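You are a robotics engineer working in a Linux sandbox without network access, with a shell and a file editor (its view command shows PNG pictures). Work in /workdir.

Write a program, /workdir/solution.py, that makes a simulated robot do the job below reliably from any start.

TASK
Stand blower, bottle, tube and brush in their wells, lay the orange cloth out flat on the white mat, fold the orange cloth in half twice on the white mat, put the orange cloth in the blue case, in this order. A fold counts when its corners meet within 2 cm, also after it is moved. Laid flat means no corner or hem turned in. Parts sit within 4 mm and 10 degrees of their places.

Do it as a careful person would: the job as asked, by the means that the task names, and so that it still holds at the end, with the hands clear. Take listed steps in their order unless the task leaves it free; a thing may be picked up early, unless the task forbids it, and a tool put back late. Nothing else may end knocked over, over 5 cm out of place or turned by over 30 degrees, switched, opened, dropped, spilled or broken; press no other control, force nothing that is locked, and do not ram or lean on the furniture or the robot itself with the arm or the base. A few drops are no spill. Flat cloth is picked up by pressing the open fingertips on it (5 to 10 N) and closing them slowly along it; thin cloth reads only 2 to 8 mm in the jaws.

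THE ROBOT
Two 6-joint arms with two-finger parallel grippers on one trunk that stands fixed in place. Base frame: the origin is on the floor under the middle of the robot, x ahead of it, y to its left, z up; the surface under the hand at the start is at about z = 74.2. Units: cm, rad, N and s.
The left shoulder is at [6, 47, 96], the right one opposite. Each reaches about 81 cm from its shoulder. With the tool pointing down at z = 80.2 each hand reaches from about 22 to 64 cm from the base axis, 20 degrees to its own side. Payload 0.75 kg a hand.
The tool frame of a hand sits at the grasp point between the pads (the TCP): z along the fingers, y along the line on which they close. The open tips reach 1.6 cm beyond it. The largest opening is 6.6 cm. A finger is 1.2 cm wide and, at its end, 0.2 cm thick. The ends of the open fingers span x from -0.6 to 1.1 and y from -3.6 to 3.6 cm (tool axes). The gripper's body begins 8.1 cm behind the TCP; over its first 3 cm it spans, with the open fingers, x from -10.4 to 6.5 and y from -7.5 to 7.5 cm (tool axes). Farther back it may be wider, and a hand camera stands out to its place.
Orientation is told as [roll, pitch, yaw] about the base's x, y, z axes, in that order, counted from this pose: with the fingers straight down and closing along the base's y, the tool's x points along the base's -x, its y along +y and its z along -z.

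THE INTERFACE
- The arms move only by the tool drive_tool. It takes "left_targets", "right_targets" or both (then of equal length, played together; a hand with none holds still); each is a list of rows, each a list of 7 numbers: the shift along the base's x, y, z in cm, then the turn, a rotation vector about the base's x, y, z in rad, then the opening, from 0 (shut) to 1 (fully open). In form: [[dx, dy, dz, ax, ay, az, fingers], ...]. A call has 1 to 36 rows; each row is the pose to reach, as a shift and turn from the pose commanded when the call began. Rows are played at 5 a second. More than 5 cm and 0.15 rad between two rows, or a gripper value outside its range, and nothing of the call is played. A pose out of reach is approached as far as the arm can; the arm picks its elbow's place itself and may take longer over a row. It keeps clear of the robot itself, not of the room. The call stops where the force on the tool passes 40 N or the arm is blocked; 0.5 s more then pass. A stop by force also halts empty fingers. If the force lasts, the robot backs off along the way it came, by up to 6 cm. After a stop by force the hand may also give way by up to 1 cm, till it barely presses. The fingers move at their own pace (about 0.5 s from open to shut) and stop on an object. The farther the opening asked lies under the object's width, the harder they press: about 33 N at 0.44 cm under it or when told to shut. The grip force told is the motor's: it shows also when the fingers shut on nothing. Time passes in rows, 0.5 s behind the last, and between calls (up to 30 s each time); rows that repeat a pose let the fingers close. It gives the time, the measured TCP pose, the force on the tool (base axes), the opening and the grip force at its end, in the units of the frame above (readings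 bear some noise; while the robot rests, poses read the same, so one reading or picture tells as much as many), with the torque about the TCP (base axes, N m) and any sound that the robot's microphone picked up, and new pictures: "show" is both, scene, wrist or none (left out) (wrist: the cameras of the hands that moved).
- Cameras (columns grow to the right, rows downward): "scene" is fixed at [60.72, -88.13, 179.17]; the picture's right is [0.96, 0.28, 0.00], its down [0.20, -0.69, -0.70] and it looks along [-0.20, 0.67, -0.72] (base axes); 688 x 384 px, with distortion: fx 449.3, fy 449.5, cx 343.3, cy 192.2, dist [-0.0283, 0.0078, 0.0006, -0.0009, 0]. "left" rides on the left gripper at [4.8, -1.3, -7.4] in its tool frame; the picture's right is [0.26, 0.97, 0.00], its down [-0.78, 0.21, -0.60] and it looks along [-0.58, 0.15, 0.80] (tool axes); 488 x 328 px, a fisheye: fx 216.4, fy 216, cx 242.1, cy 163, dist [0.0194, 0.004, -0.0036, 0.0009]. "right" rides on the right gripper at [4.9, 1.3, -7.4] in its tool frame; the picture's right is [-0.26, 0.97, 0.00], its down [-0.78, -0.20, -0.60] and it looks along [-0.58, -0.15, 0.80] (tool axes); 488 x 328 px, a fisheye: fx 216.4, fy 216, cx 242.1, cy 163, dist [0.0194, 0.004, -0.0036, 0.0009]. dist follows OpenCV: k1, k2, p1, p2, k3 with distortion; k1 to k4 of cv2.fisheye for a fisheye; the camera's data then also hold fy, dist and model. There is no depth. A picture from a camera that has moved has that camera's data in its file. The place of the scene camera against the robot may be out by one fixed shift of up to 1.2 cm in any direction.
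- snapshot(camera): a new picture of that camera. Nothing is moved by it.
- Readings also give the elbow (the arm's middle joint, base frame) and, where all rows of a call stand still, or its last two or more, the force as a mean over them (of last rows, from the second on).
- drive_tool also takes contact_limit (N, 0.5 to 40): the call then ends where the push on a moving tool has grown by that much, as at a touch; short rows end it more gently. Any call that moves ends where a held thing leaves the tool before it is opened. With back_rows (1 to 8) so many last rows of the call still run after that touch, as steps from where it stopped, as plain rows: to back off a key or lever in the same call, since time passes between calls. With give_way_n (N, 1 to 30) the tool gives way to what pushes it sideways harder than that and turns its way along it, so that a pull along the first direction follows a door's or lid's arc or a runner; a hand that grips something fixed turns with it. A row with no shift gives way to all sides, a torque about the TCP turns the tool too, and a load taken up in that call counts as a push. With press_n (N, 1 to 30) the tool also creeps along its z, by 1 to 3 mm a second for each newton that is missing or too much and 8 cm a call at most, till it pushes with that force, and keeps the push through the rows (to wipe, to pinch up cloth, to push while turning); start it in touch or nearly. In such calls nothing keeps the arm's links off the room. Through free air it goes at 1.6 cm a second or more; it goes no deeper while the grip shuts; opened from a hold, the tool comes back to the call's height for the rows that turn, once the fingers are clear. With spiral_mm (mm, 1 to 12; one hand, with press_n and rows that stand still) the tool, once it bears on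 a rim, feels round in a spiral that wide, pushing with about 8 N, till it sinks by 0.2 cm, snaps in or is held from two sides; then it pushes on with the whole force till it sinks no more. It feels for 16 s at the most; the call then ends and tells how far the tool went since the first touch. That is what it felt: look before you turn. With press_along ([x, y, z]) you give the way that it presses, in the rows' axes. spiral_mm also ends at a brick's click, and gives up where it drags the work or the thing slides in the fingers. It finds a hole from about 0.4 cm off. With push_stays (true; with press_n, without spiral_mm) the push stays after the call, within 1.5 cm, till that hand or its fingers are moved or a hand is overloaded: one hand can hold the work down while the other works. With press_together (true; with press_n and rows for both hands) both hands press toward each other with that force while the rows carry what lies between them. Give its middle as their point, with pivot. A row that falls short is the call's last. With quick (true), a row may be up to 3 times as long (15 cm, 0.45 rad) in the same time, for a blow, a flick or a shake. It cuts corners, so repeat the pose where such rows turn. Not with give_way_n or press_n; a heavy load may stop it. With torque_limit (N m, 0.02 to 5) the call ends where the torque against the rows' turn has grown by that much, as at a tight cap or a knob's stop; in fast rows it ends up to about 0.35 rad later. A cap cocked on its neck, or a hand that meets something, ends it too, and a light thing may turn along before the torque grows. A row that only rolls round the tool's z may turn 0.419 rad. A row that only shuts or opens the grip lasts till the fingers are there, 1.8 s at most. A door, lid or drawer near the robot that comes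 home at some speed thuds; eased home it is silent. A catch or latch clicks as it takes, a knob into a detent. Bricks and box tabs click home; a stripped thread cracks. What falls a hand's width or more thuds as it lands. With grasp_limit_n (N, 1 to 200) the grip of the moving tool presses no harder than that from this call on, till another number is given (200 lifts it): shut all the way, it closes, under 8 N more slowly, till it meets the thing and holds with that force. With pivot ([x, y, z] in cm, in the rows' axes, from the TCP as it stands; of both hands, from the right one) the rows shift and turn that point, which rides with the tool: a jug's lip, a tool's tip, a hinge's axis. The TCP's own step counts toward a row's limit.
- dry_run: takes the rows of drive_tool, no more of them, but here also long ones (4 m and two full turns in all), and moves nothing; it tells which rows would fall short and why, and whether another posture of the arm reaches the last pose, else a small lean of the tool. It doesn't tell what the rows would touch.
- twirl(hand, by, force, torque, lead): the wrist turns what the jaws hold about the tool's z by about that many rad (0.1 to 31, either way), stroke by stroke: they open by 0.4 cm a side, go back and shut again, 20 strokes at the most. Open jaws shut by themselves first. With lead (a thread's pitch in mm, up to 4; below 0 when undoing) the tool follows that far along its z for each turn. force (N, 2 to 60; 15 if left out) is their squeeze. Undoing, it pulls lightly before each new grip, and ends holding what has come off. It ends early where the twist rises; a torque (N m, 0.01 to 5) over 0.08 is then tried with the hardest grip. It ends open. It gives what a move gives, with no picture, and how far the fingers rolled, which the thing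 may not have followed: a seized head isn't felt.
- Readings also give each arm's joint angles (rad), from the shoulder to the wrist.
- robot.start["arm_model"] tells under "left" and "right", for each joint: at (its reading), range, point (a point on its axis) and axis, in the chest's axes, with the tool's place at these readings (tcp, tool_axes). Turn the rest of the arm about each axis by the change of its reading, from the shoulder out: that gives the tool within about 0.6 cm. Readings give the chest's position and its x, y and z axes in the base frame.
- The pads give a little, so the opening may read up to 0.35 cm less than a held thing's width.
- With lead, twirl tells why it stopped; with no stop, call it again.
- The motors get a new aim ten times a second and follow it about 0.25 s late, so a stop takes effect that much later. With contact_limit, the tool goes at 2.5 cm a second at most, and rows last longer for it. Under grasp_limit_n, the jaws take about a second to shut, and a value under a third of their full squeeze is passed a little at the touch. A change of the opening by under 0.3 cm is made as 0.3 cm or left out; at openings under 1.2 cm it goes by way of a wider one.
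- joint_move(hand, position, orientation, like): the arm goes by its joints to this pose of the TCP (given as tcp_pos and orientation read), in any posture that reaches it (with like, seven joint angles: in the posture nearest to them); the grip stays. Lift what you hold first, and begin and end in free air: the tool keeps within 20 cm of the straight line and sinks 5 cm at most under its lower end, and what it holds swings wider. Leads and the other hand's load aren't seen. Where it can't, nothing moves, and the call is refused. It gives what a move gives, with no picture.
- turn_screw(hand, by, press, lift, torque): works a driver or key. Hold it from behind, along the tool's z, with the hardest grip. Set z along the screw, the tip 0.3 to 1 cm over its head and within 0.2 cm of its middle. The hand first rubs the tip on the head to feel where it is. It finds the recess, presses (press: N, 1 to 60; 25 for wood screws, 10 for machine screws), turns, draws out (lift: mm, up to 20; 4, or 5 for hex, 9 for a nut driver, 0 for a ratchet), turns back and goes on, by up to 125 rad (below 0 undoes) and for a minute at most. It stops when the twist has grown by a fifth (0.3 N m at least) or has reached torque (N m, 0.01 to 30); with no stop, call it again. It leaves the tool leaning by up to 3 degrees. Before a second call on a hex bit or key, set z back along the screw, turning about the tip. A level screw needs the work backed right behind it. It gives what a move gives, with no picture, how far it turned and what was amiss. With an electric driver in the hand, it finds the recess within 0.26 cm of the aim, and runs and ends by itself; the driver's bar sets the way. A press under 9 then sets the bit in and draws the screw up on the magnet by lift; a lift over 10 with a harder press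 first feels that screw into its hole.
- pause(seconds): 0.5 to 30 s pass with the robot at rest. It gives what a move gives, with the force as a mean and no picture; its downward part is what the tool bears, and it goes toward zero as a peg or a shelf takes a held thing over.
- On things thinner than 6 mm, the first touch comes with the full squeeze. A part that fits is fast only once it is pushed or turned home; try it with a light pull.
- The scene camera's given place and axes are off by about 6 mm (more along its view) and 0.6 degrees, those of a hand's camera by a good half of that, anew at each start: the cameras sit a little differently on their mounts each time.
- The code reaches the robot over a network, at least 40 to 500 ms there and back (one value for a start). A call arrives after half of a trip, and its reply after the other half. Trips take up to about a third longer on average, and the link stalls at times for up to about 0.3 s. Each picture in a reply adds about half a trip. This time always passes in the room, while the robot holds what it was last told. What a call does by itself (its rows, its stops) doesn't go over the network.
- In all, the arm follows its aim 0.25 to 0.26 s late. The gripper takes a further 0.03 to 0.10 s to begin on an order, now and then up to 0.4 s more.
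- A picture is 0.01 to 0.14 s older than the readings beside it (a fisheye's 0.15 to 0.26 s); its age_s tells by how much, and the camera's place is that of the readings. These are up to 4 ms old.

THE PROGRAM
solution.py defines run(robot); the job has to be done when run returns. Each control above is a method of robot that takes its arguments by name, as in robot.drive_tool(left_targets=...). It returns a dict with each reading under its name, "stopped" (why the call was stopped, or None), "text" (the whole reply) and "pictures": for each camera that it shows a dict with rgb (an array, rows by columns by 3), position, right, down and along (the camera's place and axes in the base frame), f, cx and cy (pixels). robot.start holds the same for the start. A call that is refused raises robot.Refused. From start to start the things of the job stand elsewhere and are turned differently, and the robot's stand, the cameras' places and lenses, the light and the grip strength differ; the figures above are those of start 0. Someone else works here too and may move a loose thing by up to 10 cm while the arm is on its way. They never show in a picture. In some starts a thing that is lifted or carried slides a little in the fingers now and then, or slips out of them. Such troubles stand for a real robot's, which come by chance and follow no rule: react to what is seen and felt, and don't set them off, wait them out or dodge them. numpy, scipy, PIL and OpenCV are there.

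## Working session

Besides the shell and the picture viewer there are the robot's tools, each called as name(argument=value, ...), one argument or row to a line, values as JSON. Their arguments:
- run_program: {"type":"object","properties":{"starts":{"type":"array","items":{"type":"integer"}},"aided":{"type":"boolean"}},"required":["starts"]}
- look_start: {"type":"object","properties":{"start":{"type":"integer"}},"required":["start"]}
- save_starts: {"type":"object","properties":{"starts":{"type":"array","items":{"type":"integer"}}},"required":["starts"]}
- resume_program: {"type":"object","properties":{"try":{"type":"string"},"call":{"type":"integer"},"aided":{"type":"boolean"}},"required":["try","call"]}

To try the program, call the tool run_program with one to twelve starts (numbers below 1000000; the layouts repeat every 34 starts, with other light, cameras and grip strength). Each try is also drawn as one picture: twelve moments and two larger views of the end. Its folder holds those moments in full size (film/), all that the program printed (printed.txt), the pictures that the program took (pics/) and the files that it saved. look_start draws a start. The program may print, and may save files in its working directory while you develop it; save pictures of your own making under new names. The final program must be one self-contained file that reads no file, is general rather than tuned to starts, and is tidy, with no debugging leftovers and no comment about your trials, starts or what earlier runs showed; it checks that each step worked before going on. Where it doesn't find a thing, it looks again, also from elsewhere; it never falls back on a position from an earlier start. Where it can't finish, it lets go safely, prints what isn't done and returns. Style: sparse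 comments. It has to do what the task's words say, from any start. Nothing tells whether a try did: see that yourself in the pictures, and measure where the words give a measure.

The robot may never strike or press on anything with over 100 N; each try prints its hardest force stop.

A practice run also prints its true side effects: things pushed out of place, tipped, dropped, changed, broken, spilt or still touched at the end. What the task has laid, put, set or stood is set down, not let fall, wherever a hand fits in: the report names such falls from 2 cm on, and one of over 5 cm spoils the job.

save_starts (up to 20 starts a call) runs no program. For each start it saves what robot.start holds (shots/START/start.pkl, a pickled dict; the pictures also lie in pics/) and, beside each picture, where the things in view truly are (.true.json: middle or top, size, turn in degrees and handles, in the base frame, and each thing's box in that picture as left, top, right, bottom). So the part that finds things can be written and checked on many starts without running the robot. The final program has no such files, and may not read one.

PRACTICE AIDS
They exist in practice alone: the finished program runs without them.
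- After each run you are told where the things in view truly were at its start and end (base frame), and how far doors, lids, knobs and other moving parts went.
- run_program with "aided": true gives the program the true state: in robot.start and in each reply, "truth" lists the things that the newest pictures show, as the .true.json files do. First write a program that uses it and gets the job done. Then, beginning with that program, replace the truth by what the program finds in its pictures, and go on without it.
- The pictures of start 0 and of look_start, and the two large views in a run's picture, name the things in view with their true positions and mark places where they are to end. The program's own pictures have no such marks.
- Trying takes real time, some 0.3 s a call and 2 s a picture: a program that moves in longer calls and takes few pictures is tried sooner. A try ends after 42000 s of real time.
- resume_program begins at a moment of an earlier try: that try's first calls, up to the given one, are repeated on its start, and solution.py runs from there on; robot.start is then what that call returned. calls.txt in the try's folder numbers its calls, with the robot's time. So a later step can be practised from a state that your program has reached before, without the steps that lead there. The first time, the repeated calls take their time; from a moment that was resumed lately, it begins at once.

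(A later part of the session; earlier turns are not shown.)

```bash
cd /workdir; sed -n 330,660p src/a_core.py
```

```text
        self.white = np.ones(3)
        self.hidden = None
        self.mount = None
        self.sightings = []
        self.finger_edges = None

    # -- model

    @property
    def q(self):
        return np.array(self.rig.reading[self.name + "_joint angles"])[JOINTS]

    @property
    def opening(self):
        return self.rig.reading[self.name + "_opening"]

    @property
    def pose(self):
        return self.forward(self.q)[:2]

    @property
    def tip(self):
        p, R = self.pose
        return p + R @ TIP

    @property
    def closing(self):
        return bearing(self.pose[1][:, 1])

    @property
    def slope(self):
        return self.pose[1][2, 1]

    @property
    def force(self):
        return np.array(self.rig.reading[self.name + "_contact_force"])

    def forward(self, q, errors=None):
        """TCP, tool axes, and the points and axes of the joints."""
        e = self.errors if errors is None else errors
        R = rot([e[9], e[10], 0])
        t = self.shoulder - R @ self.shoulder + e[6:9]
        points, axes = np.empty((6, 3)), np.empty((6, 3))
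        for i in range(6):
            if i in (2, 3):
                t = t + R @ unit(self.points[i] - self.points[i - 1]) * e[9 + i]
            points[i], axes[i] = R @ self.points[i] + t, R @ self.axes[i]
            R = R @ rot(self.axes[i] * (q[i] + e[i] - self.q0[i]))
            t = points[i] - R @ self.points[i]
        return R @ (self.p0 + self.R0 @ e[19:22]) + t, R @ self.R0, points, axes

    def nominal(self, q):
        return self.forward(q, np.zeros_like(self.errors))[:2]

    def inverse(self, p, R, q=None, slack=False):
        """Joint readings for a pose, well inside the joints' ranges, or None; with slack, near enough will do."""
        if q is None:
            yaw = bearing(p - 20 * R[:, 2] - self.shoulder)
            roll = rotvec(attitude(yaw).T @ R)[2]
            q = np.array([-self.side * yaw, 0.3, 1.3, 0, 1.2, roll * np.sign(self.axes[5] @ self.R0[:, 2])])
        low, high = self.limits[:, 0] + 0.08, self.limits[:, 1] - 0.08
        low[2] = 0.3 if slack else 0.45
        for _ in range(25):
            now, turn, points, axes = self.forward(q)
            miss = np.r_[p - now, 20 * rotvec(R @ turn.T)]
            if np.abs(miss).max() < 0.005:
                return q
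            J = np.vstack([np.cross(axes, now - points).T, 20 * axes.T])
            step = np.linalg.solve(J.T @ J + 0.05 * np.eye(6), J.T @ miss)
            q = np.clip(q + step * min(1, 0.5 / np.abs(step).max()), low, high)
        return q if slack and np.abs(miss).max() < 1.5 else None

    def leaning(self, tip, closing, leans):
        """The first of these leans (level vectors, rad) that leaves the arm an easy reach, else the best."""
        tilts = norm(leans)[:, None]
        along = unit(leans) * np.sin(tilts) - UP * np.cos(tilts)
        wrist = tip - HAND_LENGTH * along - self.shoulder - self.errors[6:9]
        reach = norm(wrist) + 0.25 * np.maximum(0.0, -wrist[:, 2])
        best = np.argmin(np.maximum(reach, EASY_REACH))
        z = along[best]
        y = unit(np.cross(z, heading(closing + np.pi / 2)))
        R = np.array([np.cross(y, z), y, z]).T
        return (tip - R @ TIP, R), reach[best]

    def hand(self, tip, closing, lean=np.zeros(3)):
        """A pose with the fingertips at tip and tool y along the bearing closing, leaning out as far as the reach needs."""
        outward = heading(bearing(tip - self.shoulder))
        return self.leaning(tip, closing, lean + np.outer(np.linspace(0, 1.3, 200), outward))[0]

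    def radial_hand(self, tip):
        return self.hand(tip, bearing(tip - self.shoulder) + np.pi / 2)

    def level_hand(self, tip, closing, lean=np.zeros(3)):
        """As hand, but with both fingertips at one height; None where no such pose reaches."""
        across = heading(closing + np.pi / 2)
        outward = across * np.sign(across @ (tip - self.shoulder))
        pose, reach = self.leaning(tip, closing, np.outer(np.arange(lean @ outward, 0.76, 0.02), outward))
        return pose if reach < EASY_REACH + 0.8 else None

    def reach(self, pose):
        """How far the wrist lies from the shoulder."""
        p, R = pose
        return norm(p + R @ TIP - HAND_LENGTH * R[:, 2] - self.shoulder - self.errors[6:9])

    def reaches(self, *poses):
        """Whether these poses keep the elbow and the wrist bent."""
        return all(self.reach(pose) < EASY_REACH + 0.8 and (q := self.inverse(*pose)) is not None and q[4] > 0.17 for pose in poses)

    def camera(self, p, R, errors=None):
        e = self.errors if errors is None else errors
        return p + R @ (self.mount[0] + e[13:16]), R @ rot(e[16:19]) @ self.mount[1]

    def view(self, reading):
        view = View(reading["pictures"][self.name])
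        view.q = np.array(reading[self.name + "_joint angles"])[JOINTS]
        view.opening = reading[self.name + "_opening"]
        view.white = self.white
        p, R = self.nominal(view.q)
        if self.mount is None:
            self.mount = R.T @ (view.p - p), R.T @ view.R
        view.hidden = self.hidden if view.opening > FULL_OPEN - 0.3 else None
        # the camera's given place is finer than the joint readings
        _, _, points, axes = self.forward(view.q, np.zeros_like(self.errors))
        J = np.vstack([np.cross(axes, view.p - points).T, 20 * axes.T])
        miss = np.r_[view.p - p - R @ self.mount[0], 20 * rotvec(view.R @ (R @ self.mount[1]).T)]
        view.q = view.q + np.linalg.solve(J.T @ J + 25 * np.eye(6), J.T @ miss)
        return self.corrected(view)

    def corrected(self, view, errors=None):
        tool = self.forward(view.q, errors)[:2]
        view = view.placed(*self.camera(*tool, errors))
        view.tool = tool
        return view

    # -- calibration

    def fit(self, scale):
        def misses(e):
            parts = [e / self.PRIOR * scale]
            for view, (points, pixels, normal) in self.sightings:
                parts.append(0.5 * ((self.corrected(view, e).project(points) - pixels) * normal).sum(1))
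            if self.finger_edges:
                view, points, pixels, normal = self.finger_edges
                seen = view.placed(*self.camera(np.zeros(3), np.eye(3), e)).project(points)
                parts.append(0.7 * ((seen - pixels) * normal).sum(1))
            return np.concatenate(parts)

        for _ in range(3):
            r = misses(self.errors)
            J = np.array([misses(self.errors + d) - r for d in np.diag(self.PRIOR * 0.01)]).T / 0.01
            weight = 1 / (1 + (r / scale) ** 2)
            weight[:len(self.PRIOR)] = 1
            self.errors = self.errors - self.PRIOR * np.linalg.solve(J.T * weight @ J, J.T * weight @ r)
        return np.median(np.abs(r[len(self.PRIOR):])) * 2

    def calibrate(self, views, mat):
        """Fits the arm's errors to the mat's edges and the outline of the fingers; gives the miss in pixels."""
        backdrop = np.percentile([view.rgb.mean(-1) for view in views], 80, axis=0).astype(np.float32)
        backdrop = cv2.GaussianBlur(backdrop, (0, 0), 0.7)
        outline, tangents = finger_outline()
        for reach in (45, 25, 12, 5, 3):
            self.sightings = [(view, mat.edges_in(self.corrected(view), reach)) for view in views]
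            if reach < 30:
                in_hand = views[0].placed(*self.camera(np.zeros(3), np.eye(3)))
                uv, normal, steps, strips = in_hand.across(outline, tangents, reach + 1)
                grey = sample(backdrop, strips)
                j, height = peak(grey[:, 4:] - grey[:, :-4])
                found = height > 8
                pixels = uv + normal * (steps[2] + 0.5 * j)[:, None]
                self.finger_edges = views[0], outline[found], pixels[found], normal[found]
            miss = self.fit(reach / 10)
        blobs = ndimage.label(backdrop < 0.4 * np.percentile(backdrop, 90))[0]
        rim = np.r_[blobs[-1], blobs[:, 0], blobs[:, -1]]
        self.hidden = ndimage.binary_dilation(ndimage.binary_fill_holes(np.isin(blobs, rim[rim > 0])), iterations=3)
        whites = np.vstack([mat.white_in(self.corrected(view)) for view in views])
        if len(whites) > 20:
            self.white = np.median(whites, 0)
        return miss if sum(len(s[1][0]) for s in self.sightings) > 150 else np.inf

    # -- motion

    def lead(self, q, play):
        """How far the joints must be told past q to get there against sag and friction."""
        _, _, points, _ = self.forward(q)
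        arm = norm((0.45 * points[2] + 0.55 * points[5] - self.shoulder)[:2])
        return q + self.FRICTION * play - np.array([0, 0.0006 * arm, 0, 0, 0, 0])

    def sweep(self, start, end, shares):
        """Poses on the way between two, swung about the shoulder and with the wrist kept off its stop."""
        ends = []
        for p, R in (start, end):
            yaw = bearing(p - self.shoulder)
            R = rot(-UP * yaw) @ R
            lean = unit(np.cross(R[:, 2], UP)) * np.arccos(np.clip(-R[2, 2], -1, 1))
            ends.append(np.r_[yaw, norm((p - self.shoulder)[:2]), p[2], lean, rotvec(rot(-lean) @ R @ TOOL_DOWN)[2]])
        change = ends[1] - ends[0]
        if abs(wrap(change[-1])) < 0.6:
            change[-1] = wrap(change[-1])
        return [(at_height(self.shoulder + x[1] * heading(x[0]), x[2]), rot(UP * x[0]) @ rot(x[3:6]) @ attitude(x[6]))
                for x in ends[0] + np.outer(shares, change)]

    def passes(self, start, end):
        return self.reaches(*self.sweep(start, end, np.linspace(0.1, 0.9, 9)))

    def rows(self, poses, grips, pace=1):
        """Rows of drive_tool that take the true tool through these poses, with the joints and their play at the end."""
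        q, play = self.q, self.play
        p0, R0 = self.nominal(self.lead(q, play))
        rows, last = [], np.zeros(6)
        for (p, R), grip in zip(poses, grips):
            ahead = self.inverse(p, R, q, slack=True)
            if ahead is None:
                raise OutOfReach(f"the {self.name} hand cannot reach {np.round(p)}")
            play = np.clip(play + (ahead - q) / np.maximum(0.15 * self.FRICTION, 0.001), -1, 1)
            q = ahead
            p, R = self.nominal(self.lead(q, play))
            step = np.r_[p - p0, rotvec(R @ R0.T)] - last
            last = last + step / max(1, norm(step[:3]) / (4.9 * pace), norm(step[3:]) / (0.145 * pace))
            rows.append([*map(float, last), float(grip)])
        return rows, q, play


class Rig:
    """The robot: both arms, their cameras and the scene camera."""

    def __init__(self, robot):
        self.robot = robot
        self.reading = robot.start
        self.left, self.right = Arm(self, "left"), Arm(self, "right")
        self.arms = self.left, self.right
        self.scene_pose = None
        self.scene_white = np.ones(3)

    def call(self, tool, **arguments):
        try:
            reply = getattr(self.robot, tool)(**arguments)
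        except self.robot.Refused as refusal:
            raise Trouble(f"{tool} was refused: {refusal}") from refusal
        self.reading = {**self.reading, **reply}
        return reply

    def look(self, arm):
        return arm.view({**self.reading, **self.call("snapshot", camera=arm.name)})

    def scene(self, reply=None):
        view = View((reply or self.call("snapshot", camera="scene"))["pictures"]["scene"])
        view.white = self.scene_white
        return view.placed(*self.scene_pose) if self.scene_pose else view

    def follow(self, paths, grips=None, rest=1, **options):
        """Plays equally long lists of poses, one for each arm; gives the reason for a stop, if any."""
        grips = grips or {}
        paths = {arm: list(path) + [path[-1]] * rest for arm, path in paths.items()}
        count = len(next(iter(paths.values())))
        openings = {arm: np.r_[np.linspace(arm.grip, grips.get(arm, arm.grip), count - rest + 1)[1:],
                               [grips.get(arm, arm.grip)] * rest] for arm in paths}
        for arm, path in paths.items():
            if count > 36:
                arm.rows(path, openings[arm])
        for part in np.array_split(np.arange(count), -(-count // 36)):
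            before = {arm: arm.q for arm in paths}
            plans = {arm: arm.rows([path[i] for i in part], openings[arm][part], 3 if options.get("quick") else 1)
                     for arm, path in paths.items()}
            reply = self.call("drive_tool", **{arm.name + "_targets": plan[0] for arm, plan in plans.items()}, **options)
            for arm, (_, q, play) in plans.items():
                # a joint that has not moved has only taken up play
                taken_up = np.clip(play + (q - arm.q) / arm.FRICTION, -1, 1)
                arm.play = play if reply["stopped"] else np.where(np.abs(arm.q - before[arm]) > 0.005, play, taken_up)
                arm.grip = openings[arm][part[-1]]
            if reply["stopped"]:
                return reply["stopped"]
        return None

    def move(self, routes, grips=None, step=2.5, rest=1, **options):
        """Sweeps each arm through its list of poses, all in step."""
        def rows_for(arm, leg):
            poses = arm.sweep(*routes[arm][leg:leg + 2], np.linspace(0, 1, 7))
            return 6 * max(max(norm(b[0] - a[0]) / step, norm(rotvec(b[1] @ a[1].T)) / min(0.1, 0.06 * step))
                           for a, b in zip(poses, poses[1:]))

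        routes = {arm: [arm.pose] + list(route) for arm, route in routes.items()}
        paths = {arm: [] for arm in routes}
        for leg in range(len(next(iter(routes.values()))) - 1):
            shares = np.linspace(0, 1, int(max(rows_for(arm, leg) for arm in routes)) + 2)[1:]
            for arm, route in routes.items():
                paths[arm] += arm.sweep(*route[leg:leg + 2], shares)
        return self.follow(paths, grips, rest, **options)

    def trace(self, routes, grips=None, step=2.0, rest=1, leans=None, **options):
        """Moves the fingertips through lists of (point, bearing of closing), all in step."""
        nodes, leans = {}, {**dict.fromkeys(routes, np.zeros(3)), **(leans or {})}
        for arm, route in routes.items():
            closing = route[0][1] + wrap(arm.closing - route[0][1])
            nodes[arm] = np.array([[*arm.tip, closing]] + [[*point, angle] for point, angle in route])
        misfit = {arm: rotvec(arm.pose[1] @ arm.hand(n[0, :3], n[0, 3], leans[arm])[1].T) for arm, n in nodes.items()}
        rows = np.max([np.maximum(norm(np.diff(n[:, :3], axis=0)) / step, np.abs(np.diff(n[:, 3])) / 0.09)
                       for n in nodes.values()], axis=0)
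        rows[0] = max(rows[0], max(norm(m) for m in misfit.values()) / 0.08, 1)
        marks = np.r_[0, np.cumsum(rows)]
        times = np.linspace(0, marks[-1], int(marks[-1]) + 2)[1:]
        paths = {arm: [] for arm in routes}
        for arm, n in nodes.items():
            for time in times:
                node = np.array([np.interp(time, marks, column) for column in n.T])
                R = rot(misfit[arm] * max(0, 1 - time / marks[1])) @ arm.hand(node[:3], node[3], leans[arm])[1]
                paths[arm].append((node[:3] - R @ TIP, R))
        return self.follow(paths, grips, rest, **options)

    def go(self, arm, *poses, grip=None, **options):
        return self.move({arm: poses}, None if grip is None else {arm: grip}, **options)

    def lower(self, arm, pose, heights, **options):
        """Comes down towards a pose in stages, each of which corrects what friction left of the last."""
        for height in heights:
            if self.go(arm, (pose[0] + height * UP, pose[1]), step=0.8, **options):
                return False
        return True

    def fingers(self, grips, rows=2, **options):
        """Sets the openings and leaves the arms as they are."""
        targets = {arm.name + "_targets": [[0.0] * 6 + [float(g)] for g in np.r_[np.linspace(arm.grip, grip, rows + 1)[1:], grip]]
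                   for arm, grip in grips.items()}
        for arm, grip in grips.items():
            arm.grip = grip
        return self.call("drive_tool", **targets, **options)
```

```bash
cd /workdir; grep -n "def stow" -A48 src_bak9/g_fold.py; grep -n "class Case" -A70 src/c_things.py
```

```text
120:    def stow(self, outline):
121-        """The inner finger holds the layers down while the outer one rolls the fold up; the cloth is then drawn in over the wall."""
122-        arm, back = self.right, self.case.R[:, 1]
123-        near_right, far_right, far_left, near_left = outline.quad(self.mat.yaw + SLANT)
124-        inward = unit(near_left + far_left - near_right - far_right)
125-        grip = Grip((near_right + far_right) / 2 + 1.6 * inward, bearing(inward), 5.8, 2.9 * inward, slope=0.03)
126-        if not self.can_take(arm, grip):
127-            raise OutOfReach("the folded cloth is out of reach")
128-        self.hover({arm: grip})
129-        self.pinch({arm: grip}, press=5, squeeze=200, thickness=0.25)
130-        u = np.cross(inward, UP); relu(self, " pinch", u); wide(self, "stow", arm)  #D
131-
132-        def past_wall(*places):
133-            return {arm: [(self.case.point(0, Case.HALF - way, Case.FLOOR + z), bearing(back)) for way, z in places]}
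134-
135-        self.draw({arm: [(arm.tip + inward + 7.5 * UP, grip.closing)]}, step=1.2)
136-        relu(self, " raised", u)  #D
137-        rough = Case.guess(self.scene(), self.mat)
138-        log("  case off", rough and rough.place - self.case.place)  #D
139-        if rough and norm(rough.centre - self.case.centre) > 2:
140-            self.place_case(rough)
141-        self.cloth_at = self.case.point(0, 0, Case.FLOOR)
142-        self.draw(past_wall((-5, 7.5)), step=1.2)
143-        relu(self, " dragged", self.mat.R[:, 0]); wide(self, "dragged", arm)  #D
144-        self.draw(past_wall((0, 8.5), (5, 8), (11, 5.5)), step=1.2)
145-        relu(self, " over", self.mat.R[:, 0])  #D
146-        self.draw(past_wall((15, 2)), step=1.2, leans={arm: 0.5 * back})
147-        self.release({arm: 2.5 * (UP - back)}, {arm: 0.5 * back})
133:class Case:
134-    """The case, in axes whose origin is the middle of its big compartment and whose x points to the wells."""
135-
136-    FLOOR, FOAM, RIM = 74.4, 76.63, 77.0
137-    HALF, END = 11.2, 17.7
138-    WELLS = {"blower": (14.6, 8.04, 2.32), "bottle": (14.6, 1.86, 1.82), "tube": (14.6, -3.63, 1.33), "brush": (14.6, -8.62, 0.93)}
139-
140-    def __init__(self, x, y, yaw):
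141-        self.place, self.yaw = np.array([x, y, yaw]), yaw
142-        self.centre, self.R = np.array([x, y, 0.0]), rot(UP * yaw)
143-
144-    def point(self, x, y, z):
145-        return self.centre + self.R @ np.array([x, y, z], float)
146-
147-    def local(self, points):
148-        return (np.asarray(points) - self.centre) @ self.R
149-
150-    def well(self, item):
151-        return self.point(*self.WELLS[item.name][:2], self.FLOOR)
152-
153-    def gap(self, points):
154-        """How far points lie outside the case, seen from above."""
155-        x, y, _ = np.moveaxis(self.local(points), -1, 0)
156-        return np.maximum(np.maximum(-x, np.abs(y)) - self.HALF, x - self.END) - 0.3
157-
158-    def spheres(self):
159-        """Balls along the tops of the walls."""
160-        along, across = np.arange(-self.HALF, self.END, 0.8), np.arange(-self.HALF, self.HALF, 0.8)
161-        walls = [(x, y) for x in along for y in (-self.HALF, self.HALF)] + [(x, y) for y in across for x in (-self.HALF, self.HALF, self.END)]
162-        return np.array([[*self.point(x, y, self.RIM - 0.3), 0.3] for x, y in walls])
163-
164-    @classmethod
165-    def guess(cls, view, mat):
166-        grid = Grid(mat.point(0, -25), (36, 42), 0.4)
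167-        like = np.nan_to_num(likeness(grid.draw(view, view.colours(), cls.FOAM))).astype(np.float32)
168-        blue, dark, table = like[..., BLUE], like[..., BLACK], like[..., GREEN] + like[..., WHITE]
169-        offsets = at_height(Grid((0, 0), 24, 0.4).xy, 0)
170-        best = (120.0, None)
171-        for yaw in mat.yaw + np.radians(np.arange(-45, 46, 2.5)):
172-            trial = cls(0, 0, yaw)
173-            gap, strip = trial.gap(offsets), trial.local(offsets)[..., 0] > cls.HALF
174-            masks = (gap < 0) & ~strip, (gap < 0) & strip, (gap > 0) & (gap < 3)
175-            score = 0.16 * sum(cv2.filter2D(seen, -1, mask.astype(np.float32), borderType=cv2.BORDER_CONSTANT)
176-                               for seen, mask in zip((blue - table, 0.7 * dark - table, 0.5 * table - 0.4 * blue), masks))
177-            if score.max() > best[0]:
178-                best = score.max(), cls(*grid.xy[np.unravel_index(score.argmax(), score.shape)], yaw)
179-        return best[1]
180-
181-    def matched(self, view, names):
182-        """Fits the foam's edges and then the rims of the named wells; gives the share of the best rim and the case."""
183-        t = np.linspace(0.05, 0.95, 24)[:, None]
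184-        corners = np.array([(self.HALF + 0.3, -self.HALF), (self.END, -self.HALF), (self.END, self.HALF), (self.HALF + 0.3, self.HALF)])
185-        sides = at_height(np.roll(corners, -1, 0) - corners, 0)
186-        foam = np.vstack([at_height(corner, 76.8) + t * side for corner, side in zip(corners, sides)])
187-        foam_out = np.repeat(np.cross(unit(sides), UP), len(t), 0)
188-        circle = np.array([heading(a) for a in np.linspace(0, 2 * np.pi, 40, endpoint=False)])
189-        rims = np.vstack([np.r_[x, y, self.FOAM] + r * circle for x, y, r in map(self.WELLS.get, names)])
190-        case, scale = self, view.f[0] / norm(self.point(self.END, 0, self.FOAM) - view.p)
191-        for reach, wells in ((round(scale), False), (round(0.5 * scale), False), (3, True), (1.5, True)):
192-            points, outward = (rims, np.tile(circle, (len(names), 1))) if wells else (foam, foam_out)
193-            world, tangents = case.centre + points @ case.R.T, np.cross(UP, outward @ case.R.T)
194-            outward = np.cross(tangents, view.p - world)
195-            seen, pixels, normal = view.edges(world, outward, None if wells else np.full(len(points), BLACK), reach)
196-
197-            def misses(x, start=case):
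198-                moved = Case(*start.place + x * [1, 1, 0.05])
199-                return np.r_[((view.project(moved.centre + points @ moved.R.T) - pixels) * normal).sum(1)[seen], x * [0.3, 0.3, 3 if wells else 0.3]]
200-
201-            fit = optimize.least_squares(misses, np.zeros(3), loss="cauchy", f_scale=reach / 4)
202-            case = Case(*case.place + fit.x * [1, 1, 0.05])
203-        seen[seen] = np.abs(fit.fun[:-3]) < 0.6
```

```bash
cd /workdir; grep -n "^def \|^class " dev.py; grep -n "^def tell" -A22 dev.py; grep -n "^def cc" -A14 dev.py; grep -n "^def seen" -A14 dev.py; grep -n "^def snap" -A14 dev.py;  grep -n "^def wide" -A14 dev.py; cat both.py; cat brief.sh; cat multi.py; cat runs/100_start3/log.txt | tail -40
```

```text
5:def state_of(c):
9:class U(pickle.Unpickler):
12:def plain(o):
17:def unplain(o):
25:def dump(o,name): pickle.dump(plain(o),open(name+'.pkl','wb'))
26:def load(name): return unplain(pickle.load(open(name if name.endswith('.pkl') else name+'.pkl','rb')))
27:def checkpoint(c,name):
29:def restore(cls,robot,name):
40:def truth(c,name):
42:def sheet(ims,name,cols=3,scale=1):
51:def log(*a):
53:def ct(c):
56:class Exp:
72:def pinch(c,goals,width=4.0,force=4,z=MAT_Z,hover=6,rows=6):
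86:def held(c,x,z,half,turn,y=0):
89:def run2(c,*ws,**k): return c.trace({a:[w[a] for w in ws] for a in c.arms},**k)
90:def forces(c): return c.reading['left_contact_force'],c.reading['right_contact_force']
91:def lay(e,near=-15.5):
105:def reach_pinch(c,a,p,yaw):
109:def pinch2(c,goals,force=4,z=MAT_Z,rows=7,keep=1.0):
130:def overview(e,tag=''):
133:def slope(a): return np.degrees(a.pose[1][2,1])
134:def press(c,arms,rows,force):
136:def pinch3(c,a,p,cl,w,force=4,bias=0,fix=True,rows=7):
151:def unpinch(c,a,w,force=3):
154:def tr(c,item,foot):
159:def record(cls,robot,body):
188:def overlay(v,it,f,axis=UP,h=None,size=380):
197:def note(c,o):
203:def draw_note(n,k=0,size=420,half=27,o=None,label=''):
215:def snap(c,tag,*arms):
223:def HOOK(*a): pass
224:def zoom(c,tag,p,half=60):
228:def lay_exp(robot,variants,far=1,name='029_start3'):
245:def pairs(c):
248:def seen(c,h=37):
250:def trial(c,arm,point,closing,w,press,rows=6,drift=np.zeros(3),squeeze=200,lift=3,tag='',lean=np.zeros(3),undo=True):
263:def close(c,arm,p,tag,swings=(0,),h=13):
270:def stroke(c,lines,press=2,closing=None,w=0.0,rate=.6):
281:def corners_log(c,tag):
283:def cc(c):
285:def eye(c,arm,p,yaw,dist=9,h=3.5,lean=.75):
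288:def edge_trial(c,arm,edge,inward,f,slope,press=5,gap=1.0,lift=7,flip=False,lean=np.zeros(3),squeeze=200):
296:def prows(c,arm,poses,grips,press=None):
303:def finger_pose(point,R,sign,w):
306:def grip_trial(c,arm,kind,edge,inward,flip,idx,f=4,slope=.05,press=5,lift=7,push=3):
329:class Still:
331:def left_end(c): o=cc(c); return at_height([o[[1,2],0].max()+2,o[[1,2],1].max()],MAT_Z),np.array([0,-1,0.]),True,[1,2]
332:def right_hem(c): o=cc(c); return at_height([o[[0,3],0].min(),o[[0,3],1].max()+2],MAT_Z),np.array([1,0,0.]),False,[0,3]
333:def rel(c,tag):
337:def big(c,tag,arm):
339:def snap(c,tag,*arms):
344:def two(c,o,hem=2.0,fold=1.2,lean=.45,flip=0,end=1.0,press=9,back=.5,shift=0,low=2.0):
360:def one(c,o,hem=3.0,shift=0,press=9,top=16,end=-13.5,start=4):
371:def tiny(c,tag,arm,n=8):
373:def stages(c,arm,point,closing,w=6.5,press=9,rows=2,drift=0,marks=(5.5,4.5,3.5,2.5,1.3,0),slope=0,tag=''):
385:def popq():
389:def gather(c,arm,g,press,stop,rise,rows=5):
401:def topview(c,arm,p,tag,n=8):
404:def wide(c,tag,arm,n=6):
406:def snap(c,tag,*arms):
412:def side(c,arm,p,tag,yaw=-np.pi/2,n=6,dist=6,h=4):
417:def hands(c,tag,n=6):
421:def top(c,tag,h=37,half=20):
423:def glide(c,routes,grips=None,step=1.5,rest=1,**k):
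432:def relu(c,tag,u):
436:def tell(c,tag):
440:def corner_note(c,view,grid,p):
446:def held_truly(c):
436:def tell(c,tag):
437-    if not truth(c,'cloth'): return log(f'  {tag:8}',[a.opening for a in c.arms])
438-    o=c.mat.centre
439-    log(f'  {tag:8}',' '.join('%d:(%.1f %.1f %.1f)'%(i,*p) for i,p in enumerate(cc(c)-o)),'max',round(float(pairs(c).max()),1),[a.opening for a in c.arms],'R (%.1f %.1f %.1f)'%tuple(c.right.tip-o),'L (%.1f %.1f %.1f)'%tuple(c.left.tip-o),'top',truth(c,'cloth')['top_z'],(b:=truth(c,'blower')) and b['centre'][:2])
440-def corner_note(c,view,grid,p):
441-    im=cv2.resize(np.nan_to_num(grid.draw(view,view.colours(),MAT_Z+.15)).clip(0,255).astype(np.uint8)[::-1,::-1],(210,210)); px=lambda q: tuple(int(x) for x in (210-grid.cell(q)*210/grid.shape[0])[::-1])
442-    cv2.circle(im,px(p),3,(0,0,255),-1); log('  corner',c.mat.local(p))
443-    for q in cc(c) if truth(c,'cloth') else []:
444-        if q[2]<MAT_Z+1: cv2.circle(im,px(q),4,(0,255,255),1)
445-    SNAPS.append(im)
446-def held_truly(c):
447-    if not truth(c,'cloth'): return ''
448-    o=cc(c); o=o[np.argsort(norm(o-c.right.tip))[:2]]; return ((o-c.right.tip)@c.right.pose[1]).ravel()
283:def cc(c):
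284-    t=truth(c,'cloth'); return np.array(t['own_corners'])+getattr(c,'off',0)
285-def eye(c,arm,p,yaw,dist=9,h=3.5,lean=.75):
286-    R=attitude(yaw,lean); tip=at_height(p-dist*heading(yaw),MAT_Z+h); pose=(tip-R@TIP,R)
287-    c.go(arm,(pose[0]+8*UP,R),pose,grip=1.0,step=3)
288-def edge_trial(c,arm,edge,inward,f,slope,press=5,gap=1.0,lift=7,flip=False,lean=np.zeros(3),squeeze=200):
289-    w=f+gap; s=-1 if flip else 1
290-    g=Grip(edge+(f-w/2)*inward,bearing(s*inward),w,w/2*inward,lean,s*slope); assert c.can_take(arm,g)
291-    o0=cc(c); c.pinch({arm:g},press,squeeze,0.0); o1=cc(c); a=arm.opening; snap(c,f'f{f} s{slope}',arm)
292-    c.trace({arm:[(arm.tip+lift*UP+.3*lift*inward,g.closing)]},step=1.2,leans={arm:lean}); o2=cc(c)
293-    log('EDGE',arm.name,'f',f,'slope',slope,'F',press,'open',a,arm.opening,c.reading[arm.name+'_grasp_force'],'\n   z',o2[:,2]-MAT_Z,'moved',(o1-o0)@inward,'from tip',norm(o2-arm.tip),pairs(c)); snap(c,'up',arm)
294-    c.trace({arm:[(g.point+g.drift+.6*UP,g.closing)]},step=1.2,leans={arm:lean})
295-    c.release({arm:-(f+1)*inward},{arm:lean}); corners_log(c,'  back')
296-def prows(c,arm,poses,grips,press=None):
297-    # rows as relative tool poses from the present one
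248:def seen(c,h=37):
249-    o=c.see_cloth(h); log('   sides',o.sides(),*o.dents(),'pairs',pairs(c),ct(c)); return o
250-def trial(c,arm,point,closing,w,press,rows=6,drift=np.zeros(3),squeeze=200,lift=3,tag='',lean=np.zeros(3),undo=True):
251-    g=Grip(point,closing,w,drift,lean); assert c.can_take(arm,g)
252-    c.touch_down({arm:g},press); o0=np.array(truth(c,'cloth')['own_corners']); z=arm.tip[2]; f=arm.force[2]; t0=c.reading['t']
253-    sh=np.r_[np.linspace(0,1,rows+1)[1:],1]
254-    st=c.bear_down({arm:[(s*g.drift,(1-s)*arm.grip) for s in sh]},press,grasp_limit_n=squeeze); a=arm.opening
255-    if a>.3: c.bear_down({arm:[(np.zeros(3),0.)]*4},press)
256-    b=arm.opening; o1=np.array(truth(c,'cloth')['own_corners']); t1=c.reading['t']
257-    c.go(arm,(arm.pose[0]+lift*UP,arm.pose[1]),step=1)
258-    log('TRIAL',tag,'w',w,'F',press,'rows',rows,'z',z,'f',f,'open',a,b,arm.opening,st,'dt',t1-t0,'moved',(o1-o0)@heading(closing))
259-    snap(c,f'{tag} F{press} w{w} o{arm.opening}',arm)
260-    if undo:
261-        c.go(arm,(arm.pose[0]-(lift-.6)*UP,arm.pose[1]),step=1); c.unpinch({arm:g})
262-    return g
215:def snap(c,tag,*arms):
216-    for x in (None,)+arms:
217-        v=c.scene() if x is None else c.look(x); im=v.rgb
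218-        if x is None:
219-            u=v.project(c.mat.point(0,0,8)).astype(int); x0=int(np.clip(u[0]-122,0,688-244)); y0=int(np.clip(u[1]-82,0,384-164))
220-            im=cv2.resize(im[y0:y0+164,x0:x0+244],None,fx=2,fy=2,interpolation=cv2.INTER_CUBIC)
221-        im=im.copy(); cv2.putText(im,f'{len(NOTES)} {tag}',(5,20),0,.6,(255,255,0),2); SNAPS.append(im)
222-    sheet(SNAPS,"sheet.png",5,.65)
223-def HOOK(*a): pass
224-def zoom(c,tag,p,half=60):
225-    v=c.scene(); u=v.project(p).astype(int); im=cv2.copyMakeBorder(v.rgb,half,half,half,half,0)[u[1]:u[1]+2*half,u[0]:u[0]+2*half]
226-    im=cv2.resize(im,(328,328),interpolation=cv2.INTER_CUBIC); cv2.putText(im,f'{len(NOTES)} {tag}',(5,20),0,.6,(255,255,0),2); SNAPS.append(im); sheet(SNAPS,"sheet.png",5,.65)
227-STEP=2.0
228-def lay_exp(robot,variants,far=1,name='029_start3'):
229-    e=Exp(robot,f'/workdir/runs/{name}/packed')
--
339:def snap(c,tag,*arms):
340-    v=c.scene(); t=truth(c,'cloth'); p=np.array(t['centre']) if t else c.cloth_at
341-    u=v.project(p).astype(int); im=cv2.copyMakeBorder(v.rgb,100,100,100,100,0)[u[1]+40:u[1]+150,u[0]+35:u[0]+165]
342-    im=cv2.resize(im,(315,262),interpolation=cv2.INTER_CUBIC); cv2.putText(im,f'{len(NOTES)} {tag}',(5,20),0,.6,(255,255,0),2); SNAPS.append(im); sheet(SNAPS,"sheet.png",5,1)
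343-    for a in arms: big(c,tag,a)
344-def two(c,o,hem=2.0,fold=1.2,lean=.45,flip=0,end=1.0,press=9,back=.5,shift=0,low=2.0):
345-    nr,fr,fl,nl=q=o.quad(); L,R=c.arms
346-    u=unit(fr+fl-nr-nl); v=np.cross(UP,u); near,far=(nr+nl)/2+shift*v,(fr+fl)/2+shift*v
347-    G={R:Grip(near+hem*u,bearing(v)+flip*np.pi,6.5,lean=lean*u),L:Grip(far-fold*u,bearing(v),6.5)}
348-    assert all(c.can_take(a,g) for a,g in G.items())
349-    log('gap',hands_gap(G[L].pose,G[R].pose),[g.pose[1][:,2] for g in G.values()])
350-    c.pinch(G,press,200,0); rel(c,'pinch'); snap(c,'pinch',R)
351-    m=(G[L].point+G[R].point)/2; P={a:m+.98*(g.point-m) for a,g in G.items()}; e=end-m[1]
352-    def go(*w,b=0,**k): c.draw({a:[(P[a]+y*v+z*UP,g.closing) for y,z in w] for a,g in G.items()},step=1.5,leans={R:lean*u+b*v},**k)
353-    go((0,8)); rel(c,'up'); snap(c,'up',R)
--
406:def snap(c,tag,*arms):
407-    v=c.scene(); t=truth(c,'cloth'); p=np.array(t['centre']) if t else c.cloth_at
408-    u=v.project(p).astype(int); im=cv2.copyMakeBorder(v.rgb,100,100,100,100,0)[u[1]+45:u[1]+150,u[0]+35:u[0]+165]
409-    im=cv2.resize(im,(260,210),interpolation=cv2.INTER_CUBIC); cv2.putText(im,f'{len(NOTES)} {tag}',(5,20),0,.6,(255,255,0),2); SNAPS.append(im); sheet(SNAPS,"sheet.png",6,1)
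410-    for a in arms: wide(c,tag,a)
411-V={}
412-def side(c,arm,p,tag,yaw=-np.pi/2,n=6,dist=6,h=4):
413-    eye(c,arm,p,yaw,dist,h,.6); c.call('pause',seconds=.5); v=c.look(arm); u=v.project(p).astype(int)
414-    im=cv2.copyMakeBorder(v.rgb,150,150,150,150,0)[u[1]+150-45:u[1]+150+65,u[0]+150-95:u[0]+150+95]; im=cv2.resize(im[::-1,::-1],(260,150),interpolation=cv2.INTER_CUBIC)
415-    cv2.putText(im,tag,(3,14),0,.45,(0,0,255),1); SNAPS.append(im); sheet(SNAPS,'sheet.png',n,1); rel(c,tag)
416-    c.go(arm,(arm.pose[0]+7*UP,arm.pose[1]),step=3)
417-def hands(c,tag,n=6):
418-    for a in c.arms:
419-        im=c.look(a).rgb[40:240,120:370][::-1,::-1]; im=cv2.resize(im,(260,210),interpolation=cv2.INTER_CUBIC); cv2.putText(im,a.name[0]+' '+tag,(3,14),0,.45,(0,0,255),1); SNAPS.append(im)
420-    sheet(SNAPS,'sheet.png',n,1)
404:def wide(c,tag,arm,n=6):
405-    im=c.look(arm).rgb[0:250,90:400]; im=cv2.resize(im,(260,210),interpolation=cv2.INTER_AREA); cv2.putText(im,tag,(3,14),0,.45,(0,0,255),1); SNAPS.append(im); sheet(SNAPS,'sheet.png',n,1)
406-def snap(c,tag,*arms):
407-    v=c.scene(); t=truth(c,'cloth'); p=np.array(t['centre']) if t else c.cloth_at
408-    u=v.project(p).astype(int); im=cv2.copyMakeBorder(v.rgb,100,100,100,100,0)[u[1]+45:u[1]+150,u[0]+35:u[0]+165]
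409-    im=cv2.resize(im,(260,210),interpolation=cv2.INTER_CUBIC); cv2.putText(im,f'{len(NOTES)} {tag}',(5,20),0,.6,(255,255,0),2); SNAPS.append(im); sheet(SNAPS,"sheet.png",6,1)
410-    for a in arms: wide(c,tag,a)
411-V={}
412-def side(c,arm,p,tag,yaw=-np.pi/2,n=6,dist=6,h=4):
413-    eye(c,arm,p,yaw,dist,h,.6); c.call('pause',seconds=.5); v=c.look(arm); u=v.project(p).astype(int)
414-    im=cv2.copyMakeBorder(v.rgb,150,150,150,150,0)[u[1]+150-45:u[1]+150+65,u[0]+150-95:u[0]+150+95]; im=cv2.resize(im[::-1,::-1],(260,150),interpolation=cv2.INTER_CUBIC)
415-    cv2.putText(im,tag,(3,14),0,.45,(0,0,255),1); SNAPS.append(im); sheet(SNAPS,'sheet.png',n,1); rel(c,tag)
416-    c.go(arm,(arm.pose[0]+7*UP,arm.pose[1]),step=3)
417-def hands(c,tag,n=6):
418-    for a in c.arms:
from lib import *
import sys
d='runs/'+sys.argv[1] if len(sys.argv)>1 else sorted(glob.glob('runs/*'))[-1]; N=[load(f) for f in sorted(glob.glob(d+'/note??.pkl'))]
parts=[]
if N:
    sheet([draw_note(n,0,316,24,label=str(i)) for i,n in enumerate(N)],'v/c.png',5); parts.append(cv2.imread('v/c.png'))
if os.path.exists(d+'/sheet.png') and len(sys.argv)<3: parts.append(cv2.imread(d+'/sheet.png'))
if parts:
    W=max(p.shape[1] for p in parts)
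    cv2.imwrite('v/a.png',np.vstack([cv2.copyMakeBorder(x,0,0,0,W-x.shape[1],0) for x in parts]))
L=open(d+'/log.txt').read(); L=L[max(0,L.find('SEEN 0')):]
if len(sys.argv)<3: print(d); print(''.join(l[:210].rstrip()+'\n' for l in L.splitlines()))
#!/bin/bash
python3 both.py $1 | cut -c1-170 | grep -v "^ *[0-9.]* *down\|closing\|pinched\|   pull\|stroke\|^STEP spread" | sed -e 's/pairs.*top/top/' -e 's/True (\(.*\)) 0:.*/(\1)/' -e 's/CALL//' | awk '/^SEEN/{printf "\n%s",$0;next} /^   shape|^   true/{printf "%s",$0;next} {printf "\n   %s",$0}' | sed -e 's/   */ /g'
from lib import *
import sys
rows=[]
for name in sys.argv[1:]:
    d='runs/'+name; N=[load(f) for f in sorted(glob.glob(d+'/note??.pkl'))]
    ims=[draw_note(n,0,176,24,label=str(i)) for i,n in enumerate(N)]
    ims+= [np.zeros_like(ims[0])]*(-len(ims)%9)
    rows+=ims
sheet(rows,'v/a.png',9)
SEEN 0 VARIANT {}
SEEN 0 666.5 area 852 True (1.0, 75.1) 0:0.92*3 1:0.66*0 2:0.78*1 3:0.62*2
  down [ 0.13 -0.04  0.42 74.37 12.2 ] [ 0.21  0.38 -0.56 74.36  8.6 ]
  down [ 0.05 -0.16  0.2  74.37  7.3 ] [ 0.   -0.03  0.12 74.31  5.6 ]
  closing None [(0.25, 14.7), (0.23, 16.1)]
  pinched mid [46.27  5.63] 0:(12.8 -15.2 0.2) 1:(13.1 14.2 0.4) 2:(-13.0 15.2 0.4) 3:(-13.0 -14.3 0.1) pairs [29.4  26.12 29.5  25.82 39.87 38.65] [(0.25, 14.4), (0.23, 15.3)] top 76.1
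SEEN 1 704.3 area 433 True (0.51, 75.8) 0:0.69*0 1:0.79 2:0.87 3:0.73*1
  half     0:(-10.7 -12.2 0.1) 1:(-11.4 17.5 0.1) 2:(-11.9 17.9 0.5) 3:(-10.9 -11.5 0.1) max 30.1 [6.6, 6.6] R (-2.7 -12.4 24.3) L (-2.5 18.7 24.1) top 75.8 [51.3, -19.9]
  down [ 0.29 -0.16 -1.67 74.92  6.4 ]
  closing None [(0.4, 11.7)]
  pinched mid [32.64  8.21] 0:(1.1 -15.1 0.1) 1:(-0.9 14.6 0.1) 2:(-1.2 14.8 0.5) 3:(1.0 -14.4 0.2) pairs [29.67  0.64 29.28  0.73 30.   28.96] [(0.4, 12.0)] top 76.1
  pinched  0:(-9.6 -12.9 0.1) 1:(-11.6 16.7 0.1) 2:(-12.0 17.0 0.5) 3:(-9.8 -12.2 0.2) max 30.0 [0.4, 6.6] R (-12.7 -44.4 26.7) L (1.8 -10.1 0.7) top 76.1 [51.3, -19.9]
  corner [ -9.56 -12.74]
  in       0:(-9.7 -12.6 1.0) 1:(-11.6 16.7 0.1) 2:(-12.0 17.0 0.5) 3:(-10.0 -11.9 0.8) max 29.7 [0.25, 6.6] R (-4.7 -7.3 2.8) L (0.4 -9.2 4.1) top 79.5 [51.3, -19.9]
  shut     0:(-10.6 -12.3 2.7) 1:(-11.2 16.6 0.1) 2:(-11.6 16.9 0.5) 3:(-10.8 -12.1 2.5) max 29.3 [0.25, 0.25] R (-8.5 -10.5 1.7) L (1.6 -10.7 3.1) top 78.3 [51.3, -19.9]
  held [2.53 2.79] [ 2.4  -0.48 -1.64  2.21 -0.48 -1.93]
  hang     0:(-10.8 -18.5 32.3) 1:(-8.5 -17.5 3.0) 2:(-9.4 -15.6 2.9) 3:(-10.9 -18.3 31.9) max 29.6 [0.25, 0.25] R (-8.5 -17.3 30.7) L (2.1 -17.3 30.8) top 106.7 [51.3, -19.9]
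  laid     0:(-10.6 3.7 15.0) 1:(-8.1 -12.2 0.8) 2:(-9.2 -11.2 0.1) 3:(-10.8 3.8 14.7) max 21.5 [0.25, 0.25] R (-8.2 5.0 13.7) L (2.1 5.1 13.8) top 89.6 [51.3, -19.9]
  corner [ -8.37 -11.94]
  corner [ -8.76 -11.56]
  corner [ -9.   -11.24]
  down     0:(-8.4 -10.5 2.3) 1:(-8.2 -12.1 0.4) 2:(-9.2 -11.2 0.1) 3:(-8.6 -10.2 2.0) max 2.5 [0.25, 0.25] R (-6.1 -8.8 1.3) L (4.4 -8.6 1.2) top 76.8 [51.3, -19.9]
  free     0:(-8.1 -11.5 0.4) 1:(-8.3 -12.2 0.1) 2:(-9.2 -11.2 0.1) 3:(-8.3 -10.9 0.6) max 1.4 [0.25, 2.0] R (-5.8 -11.3 8.4) L (4.6 -8.8 0.9) top 76.1 [51.3, -20.0]
  FOLDED   0:(-8.6 -11.5 0.4) 1:(-8.7 -12.1 0.1) 2:(-9.6 -11.1 0.1) 3:(-8.7 -10.8 0.6) max 1.4 [3.7, 2.0] R (-5.8 -11.3 8.4) L (6.0 -8.8 5.5) top 76.3 [51.3, -20.0]
SEEN 2 778.5 area 226 True (0.27, 76.3) 0:0.15*1 1:0.25 2:0.73 3:0.68
   sides [15.44 14.55 15.13 15.22] [0.92 0.9  0.33 0.28] 0.27 pairs [0.68 1.35 1.07 0.73 1.12 1.39] own [[34.9, -5.5, 74.6], [34.8, -6.1, 74.3], [33.9, -5.1, 74.3], [34.8, -4.8, 74.8]] open 0.27 top 76.3
  down [ 0.03  0.29 -1.59 74.95  6.1 ]
  closing None [(0.3, 32.9)]
  pinched mid [36.19 -5.89] 0:(0.3 -0.1 0.3) 1:(0.3 -0.8 0.1) 2:(-0.8 0.2 0.1) 3:(0.2 0.8 0.6) pairs [0.63 1.42 1.27 0.95 1.16 1.58] [(0.3, 33.0)] top 76.8
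  pinch    0:(-6.9 -12.1 0.3) 1:(-6.9 -12.7 0.1) 2:(-8.0 -11.8 0.1) 3:(-7.0 -11.2 0.6) max 1.6 [6.4, 0.3] R (-2.3 0.1 0.8) L (-12.7 32.2 26.5) top 76.8 [51.3, -20.0]
0.2 [ 0.66  0.14 -0.74]
  raised   0:(-8.2 -7.5 3.6) 1:(-9.5 -6.7 2.6) 2:(-9.0 -4.6 2.1) 3:(-7.8 -7.7 5.5) max 4.8 [6.4, 0.28] R (-2.1 -5.9 15.9) L (-12.7 32.2 26.5) top 91.9 [51.3, -20.0]
  case off [-0.25 -0.58 -0.  ]
  over     0:(3.3 -39.0 2.0) 1:(2.1 -39.7 0.7) 2:(0.0 -39.1 0.4) 3:(3.1 -39.0 4.3) max 5.0 [6.4, 0.28] R (1.4 -33.5 14.7) L (-12.7 32.2 26.5) top 90.6 [51.3, -20.0]
  over     0:(0.5 -38.2 0.6) 1:(0.9 -40.0 0.6) 2:(0.8 -40.3 0.3) 3:(-1.2 -38.0 0.9) max 3.1 [6.4, 0.28] R (-12.5 -33.6 1.8) L (-12.7 32.2 26.5) top 77.5 [51.3, -20.0]
  STOWED   0:(0.6 -38.2 0.6) 1:(1.0 -40.0 0.7) 2:(0.9 -40.3 0.3) 3:(-1.0 -38.0 0.9) max 3.0 [6.4, 2.02] R (-15.0 -33.7 11.0) L (-12.7 32.2 26.5) top 77.0 [51.3, -20.0]
SEEN 3 837.2 area 235 True (0.27, 77.0) 0:0.89 1:0.80*2 2:0.00 3:0.00 4:0.92
   sides [14.5  17.05 15.66 14.67] [0.31 0.74 1.84 0.21] 0.46 pairs [1.85 0.51 3.04 1.64 2.14 2.84] own [[44.1, -32.2, 74.8], [44.5, -34.0, 74.9], [44.4, -34.3, 74.5], [42.5, -32.0, 75.1]] open 0.27 top 77.0
```

```bash
cd /workdir; cp -r src src_bak10; cat > e55.py <<'EOF'
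def twist(c,ol):
    arm=c.left; nr,fr,fl,nl=q=ol.quad(); m=q.mean(0)
    out=np.cross(UP,unit(fl-nl)); turn=wrap(bearing(-c.case.R[:,1])-bearing(out)-np.pi)+np.pi*V.get('s',1)
    goal=at_height([37.,6.],MAT_Z)
    closing=bearing(m-arm.shoulder)+np.pi/2-turn/2
    g=Grip(m+V.get('off',1.5)*unit(at_height(arm.shoulder-m,0.)),closing,6.5)
    g.pose=arm.leaning(g.point,g.closing,np.zeros((1,3)))[0]; log('reach',arm.reach(g.pose),turn)
    c.hover({arm:g}); P=V.get('P',2); c.touch_down({arm:g},P); tell(c,'down'); wide(c,'down',arm)
    p,R=arm.pose; piv=[float(x) for x in R@TIP]; shift=at_height(goal-g.point,0.)
    n=4
    for k in range(n):
        rows=[[*map(float,s*shift/n),0.,0.,float(s*turn/n),arm.grip] for s in np.linspace(0,1,9)[1:]]
        r=c.call('drive_tool',left_targets=rows,press_n=P,press_along=[0,0,-1],pivot=[float(x) for x in arm.pose[1]@TIP])
        tell(c,f'tw{k}'); log(r['stopped'],arm.force,slope(arm)); snap(c,'tw')
    c.lift_off([arm]); c.cloth_at=goal; tell(c,'TURNED')
def drag_stow(self, outline):
    arm, back = self.right, self.case.R[:, 1]
    near_right, far_right, far_left, near_left = outline.quad(self.mat.yaw)
    inward = unit(near_left + far_left - near_right - far_right)
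    grip = Grip((near_right + far_right) / 2 + 1.6 * inward, bearing(inward), 5.8, 2.9 * inward, slope=0.03)
    if not self.can_take(arm, grip):
        raise OutOfReach("the folded cloth is out of reach")
    self.hover({arm: grip}); log('lean',grip.pose[1][:,2])
    self.pinch({arm: grip}, press=5, squeeze=200, thickness=0.25)
    tell(self, " pinch"); wide(self, "stow", arm)
    def past_wall(*places):
        return {arm: [(self.case.point(0, Case.HALF - way, Case.FLOOR + z), bearing(back)) for way, z in places]}
    self.draw({arm: [(arm.tip + inward + 7.5 * UP, grip.closing)]}, step=1.2)
    tell(self, " raised"); snap(self,'raised')
    self.cloth_at = self.case.point(0, 0, Case.FLOOR)
    self.draw(past_wall((-5, 7.5)), step=1.2)
    tell(self, " dragged"); wide(self, "dragged", arm)
    self.draw(past_wall((0, 8.5), (5, 8)), step=1.2)
    tell(self, " wall"); snap(self,'wall')
    self.draw(past_wall((11, 5.5)), step=1.2)
    tell(self, " over"); snap(self,'over')
    self.draw(past_wall((15, 2)), step=1.2, leans={arm: 0.5 * back})
    tell(self, " in")
    self.release({arm: 2.5 * (UP - back)}, {arm: 0.5 * back}); tell(self,'STOWED')
def run(robot):
    e=Exp(robot,'/workdir/runs/029_start3/packed'); V.update(popq()); log('SEEN 0 VARIANT',V)
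    def show(c):
        o=seen(c,27); return o
    def body(c):
        c.cloth_at=c.mat.point(2,0); c.first_fold(c.see_cloth()); ol=c.see_cloth(32); tell(c,'half')
        c.second_fold(ol); log('CALL',c.ncalls); twist(c,show(c)); drag_stow(c,show(c)); show(c)
    record(e.c,robot,body)
EOF
./build.sh e55.py; echo '[{},{},{}]' > queue.json; sed -n 50,72p dev.py; sed -n 159,187p dev.py
```

```text
    cv2.imwrite(name,im[:,:,::-1])
def log(*a):
    print(*[str(x).replace('np.float64','').replace('array','') if not isinstance(x,float) else round(x,2) for x in a],file=open('log.txt','a'),flush=True)
def ct(c):
    t=truth(c,'cloth')
    return t and f"own {t['own_corners']} open {t['lies_open']} top {t['top_z']}"
class Exp:
    def __init__(s,robot,name):
        s.c=c=restore(Job if 'Job' in globals() else Folder,robot,name); c.__dict__.setdefault('misses',0); c.wary=True; c.laid=None; s.ims=[]; s.t=time.time()
        for a in c.arms: a.grip=1.0 if a.opening>6.3 else 0.0 if a.opening<1 else a.opening/6.6
    def snap(s,*a,tag=''):
        c=s.c
        for x in a:
            v=c.scene() if x is None else c.look(x); im=v.rgb
            if x is None:
                u=v.project(c.mat.point(0,0,12)).astype(int); x0=int(np.clip(u[0]-122,0,688-244)); y0=int(np.clip(u[1]-82,0,384-164))
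                im=cv2.resize(im[y0:y0+164,x0:x0+244],None,fx=2,fy=2,interpolation=cv2.INTER_CUBIC)
            im=im.copy(); cv2.putText(im,f'{len(s.ims)} {tag}',(5,20),0,.6,(255,255,0),2); s.ims.append(im)
        log(len(s.ims)-1,tag,c.reading['t'],round(time.time()-s.t),ct(c),c.left.opening,c.right.opening)
        sheet(s.ims,'sheet.png',4,.8)
        return v
    def own(s): return np.array(truth(s.c,'cloth')['own_corners'])
def pinch(c,goals,width=4.0,force=4,z=MAT_Z,hover=6,rows=6):
def record(cls,robot,body):
    c=cls(robot) if isinstance(cls,type) else cls; c0=Rig.look; shots=[]
    def look(self,arm):
        v=c0(self,arm); v.truth=self.reading.get('truth'); v.t=self.reading['t']; shots.append(v); return v
    Rig.look=look
    call0=Rig.call; n=[0]
    def call(self,tool,**k):
        r=call0(self,tool,**k); n[0]+=1
        m=truth(self,'mat')
        if m and self.mat is not None and hasattr(self,'calibrated') and not hasattr(self,'off'): self.off=self.mat.centre-m['top']
        if r.get('stopped') and 'contact_limit' not in k: log('STOP',n[0],r['stopped'])
        return r
    Rig.call=call; Rig.ncalls=n
    f0=Rig.follow
    def follow(self,paths,*a,**k):
        if len(getattr(self,'packed',[]))==4:
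            B=self.obstacles(); who=[f.name for f in traceback.extract_stack()[-5:-1]]
            if self.right in paths:
                g=min((norm((p+HAND_BALLS[:,:3]@R.T)[:,None]-B[:,:3])-HAND_BALLS[:,3:]-B[:,3]).min() for p,R in paths[self.right])
                if g<2: log('NEAR items',float(g),*who)
            N=len(next(iter(paths.values()))); P={a:paths.get(a,[a.pose]*N) for a in self.arms}
            g=min(arms_gap({a:P[a][i] for a in P}) for i in range(N))
            if g<.5: log('NEAR arms',float(g),*who)
        return f0(self,paths,*a,**k)
    Rig.follow=follow
    try: body(c)
    except Exception as ex:
        log('FAILED',c.reading['t'],traceback.format_exc()[-600:]); print('FAILED',repr(ex))
    dump(shots,'shots')
```

resume_program(
  try="045_start3",
  call=388,
  aided=true,
)

```text
start 3: the program ran to its end; ended at 803 s after 74 calls; force stops 0; side effects: none; picture: runs/101_start3/film.png
truly, at the start (base frame, cm): black air blower middle [65.7, 27.0, 79.4], turned -166.0 degrees; white spray bottle middle [56.9, 35.1, 79.1], turned 154.0 degrees; yellow swab tube middle [44.6, 55.5, 78.2], turned 93.0 degrees; red keyboard brush middle [54.5, 29.1, 78.6], turned -87.0 degrees; orange cloth middle [31.4, 35.8, 75.7], its own corners [[27.6, 35.3, 74.1], [34.2, 29.2, 74.1], [34.2, 30.2, 76.7], [34.9, 48.3, 74.2]], 24% lying open; white mat top [43.5, 6.0, 74.2], turned -90.0 degrees; blue case top [37.0, -27.5, 74.4], turned -90.0 degrees; blue case middle [40.2, -27.5, 75.5], turned -90.0 degrees
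truly, at the end (base frame, cm): black air blower middle [51.3, -20.0, 79.8], turned 76.0 degrees; white spray bottle middle [51.5, -26.4, 79.5], turned 95.0 degrees; yellow swab tube middle [51.3, -31.7, 78.6], turned 30.0 degrees; red keyboard brush middle [51.5, -36.7, 79.0], turned -136.0 degrees; orange cloth middle [39.5, 8.1, 74.5], its own corners [[33.2, -7.0, 74.3], [32.4, 22.4, 74.3], [31.8, 22.6, 74.6], [33.0, -6.4, 74.3]], 51% lying open; white mat top [43.5, 6.0, 74.2], turned -90.0 degrees; blue case top [36.8, -28.1, 74.4], turned -90.0 degrees; blue case middle [40.0, -28.1, 75.5], turned -90.0 degrees
FAILED Lost('not all layers came between the fingers')
```

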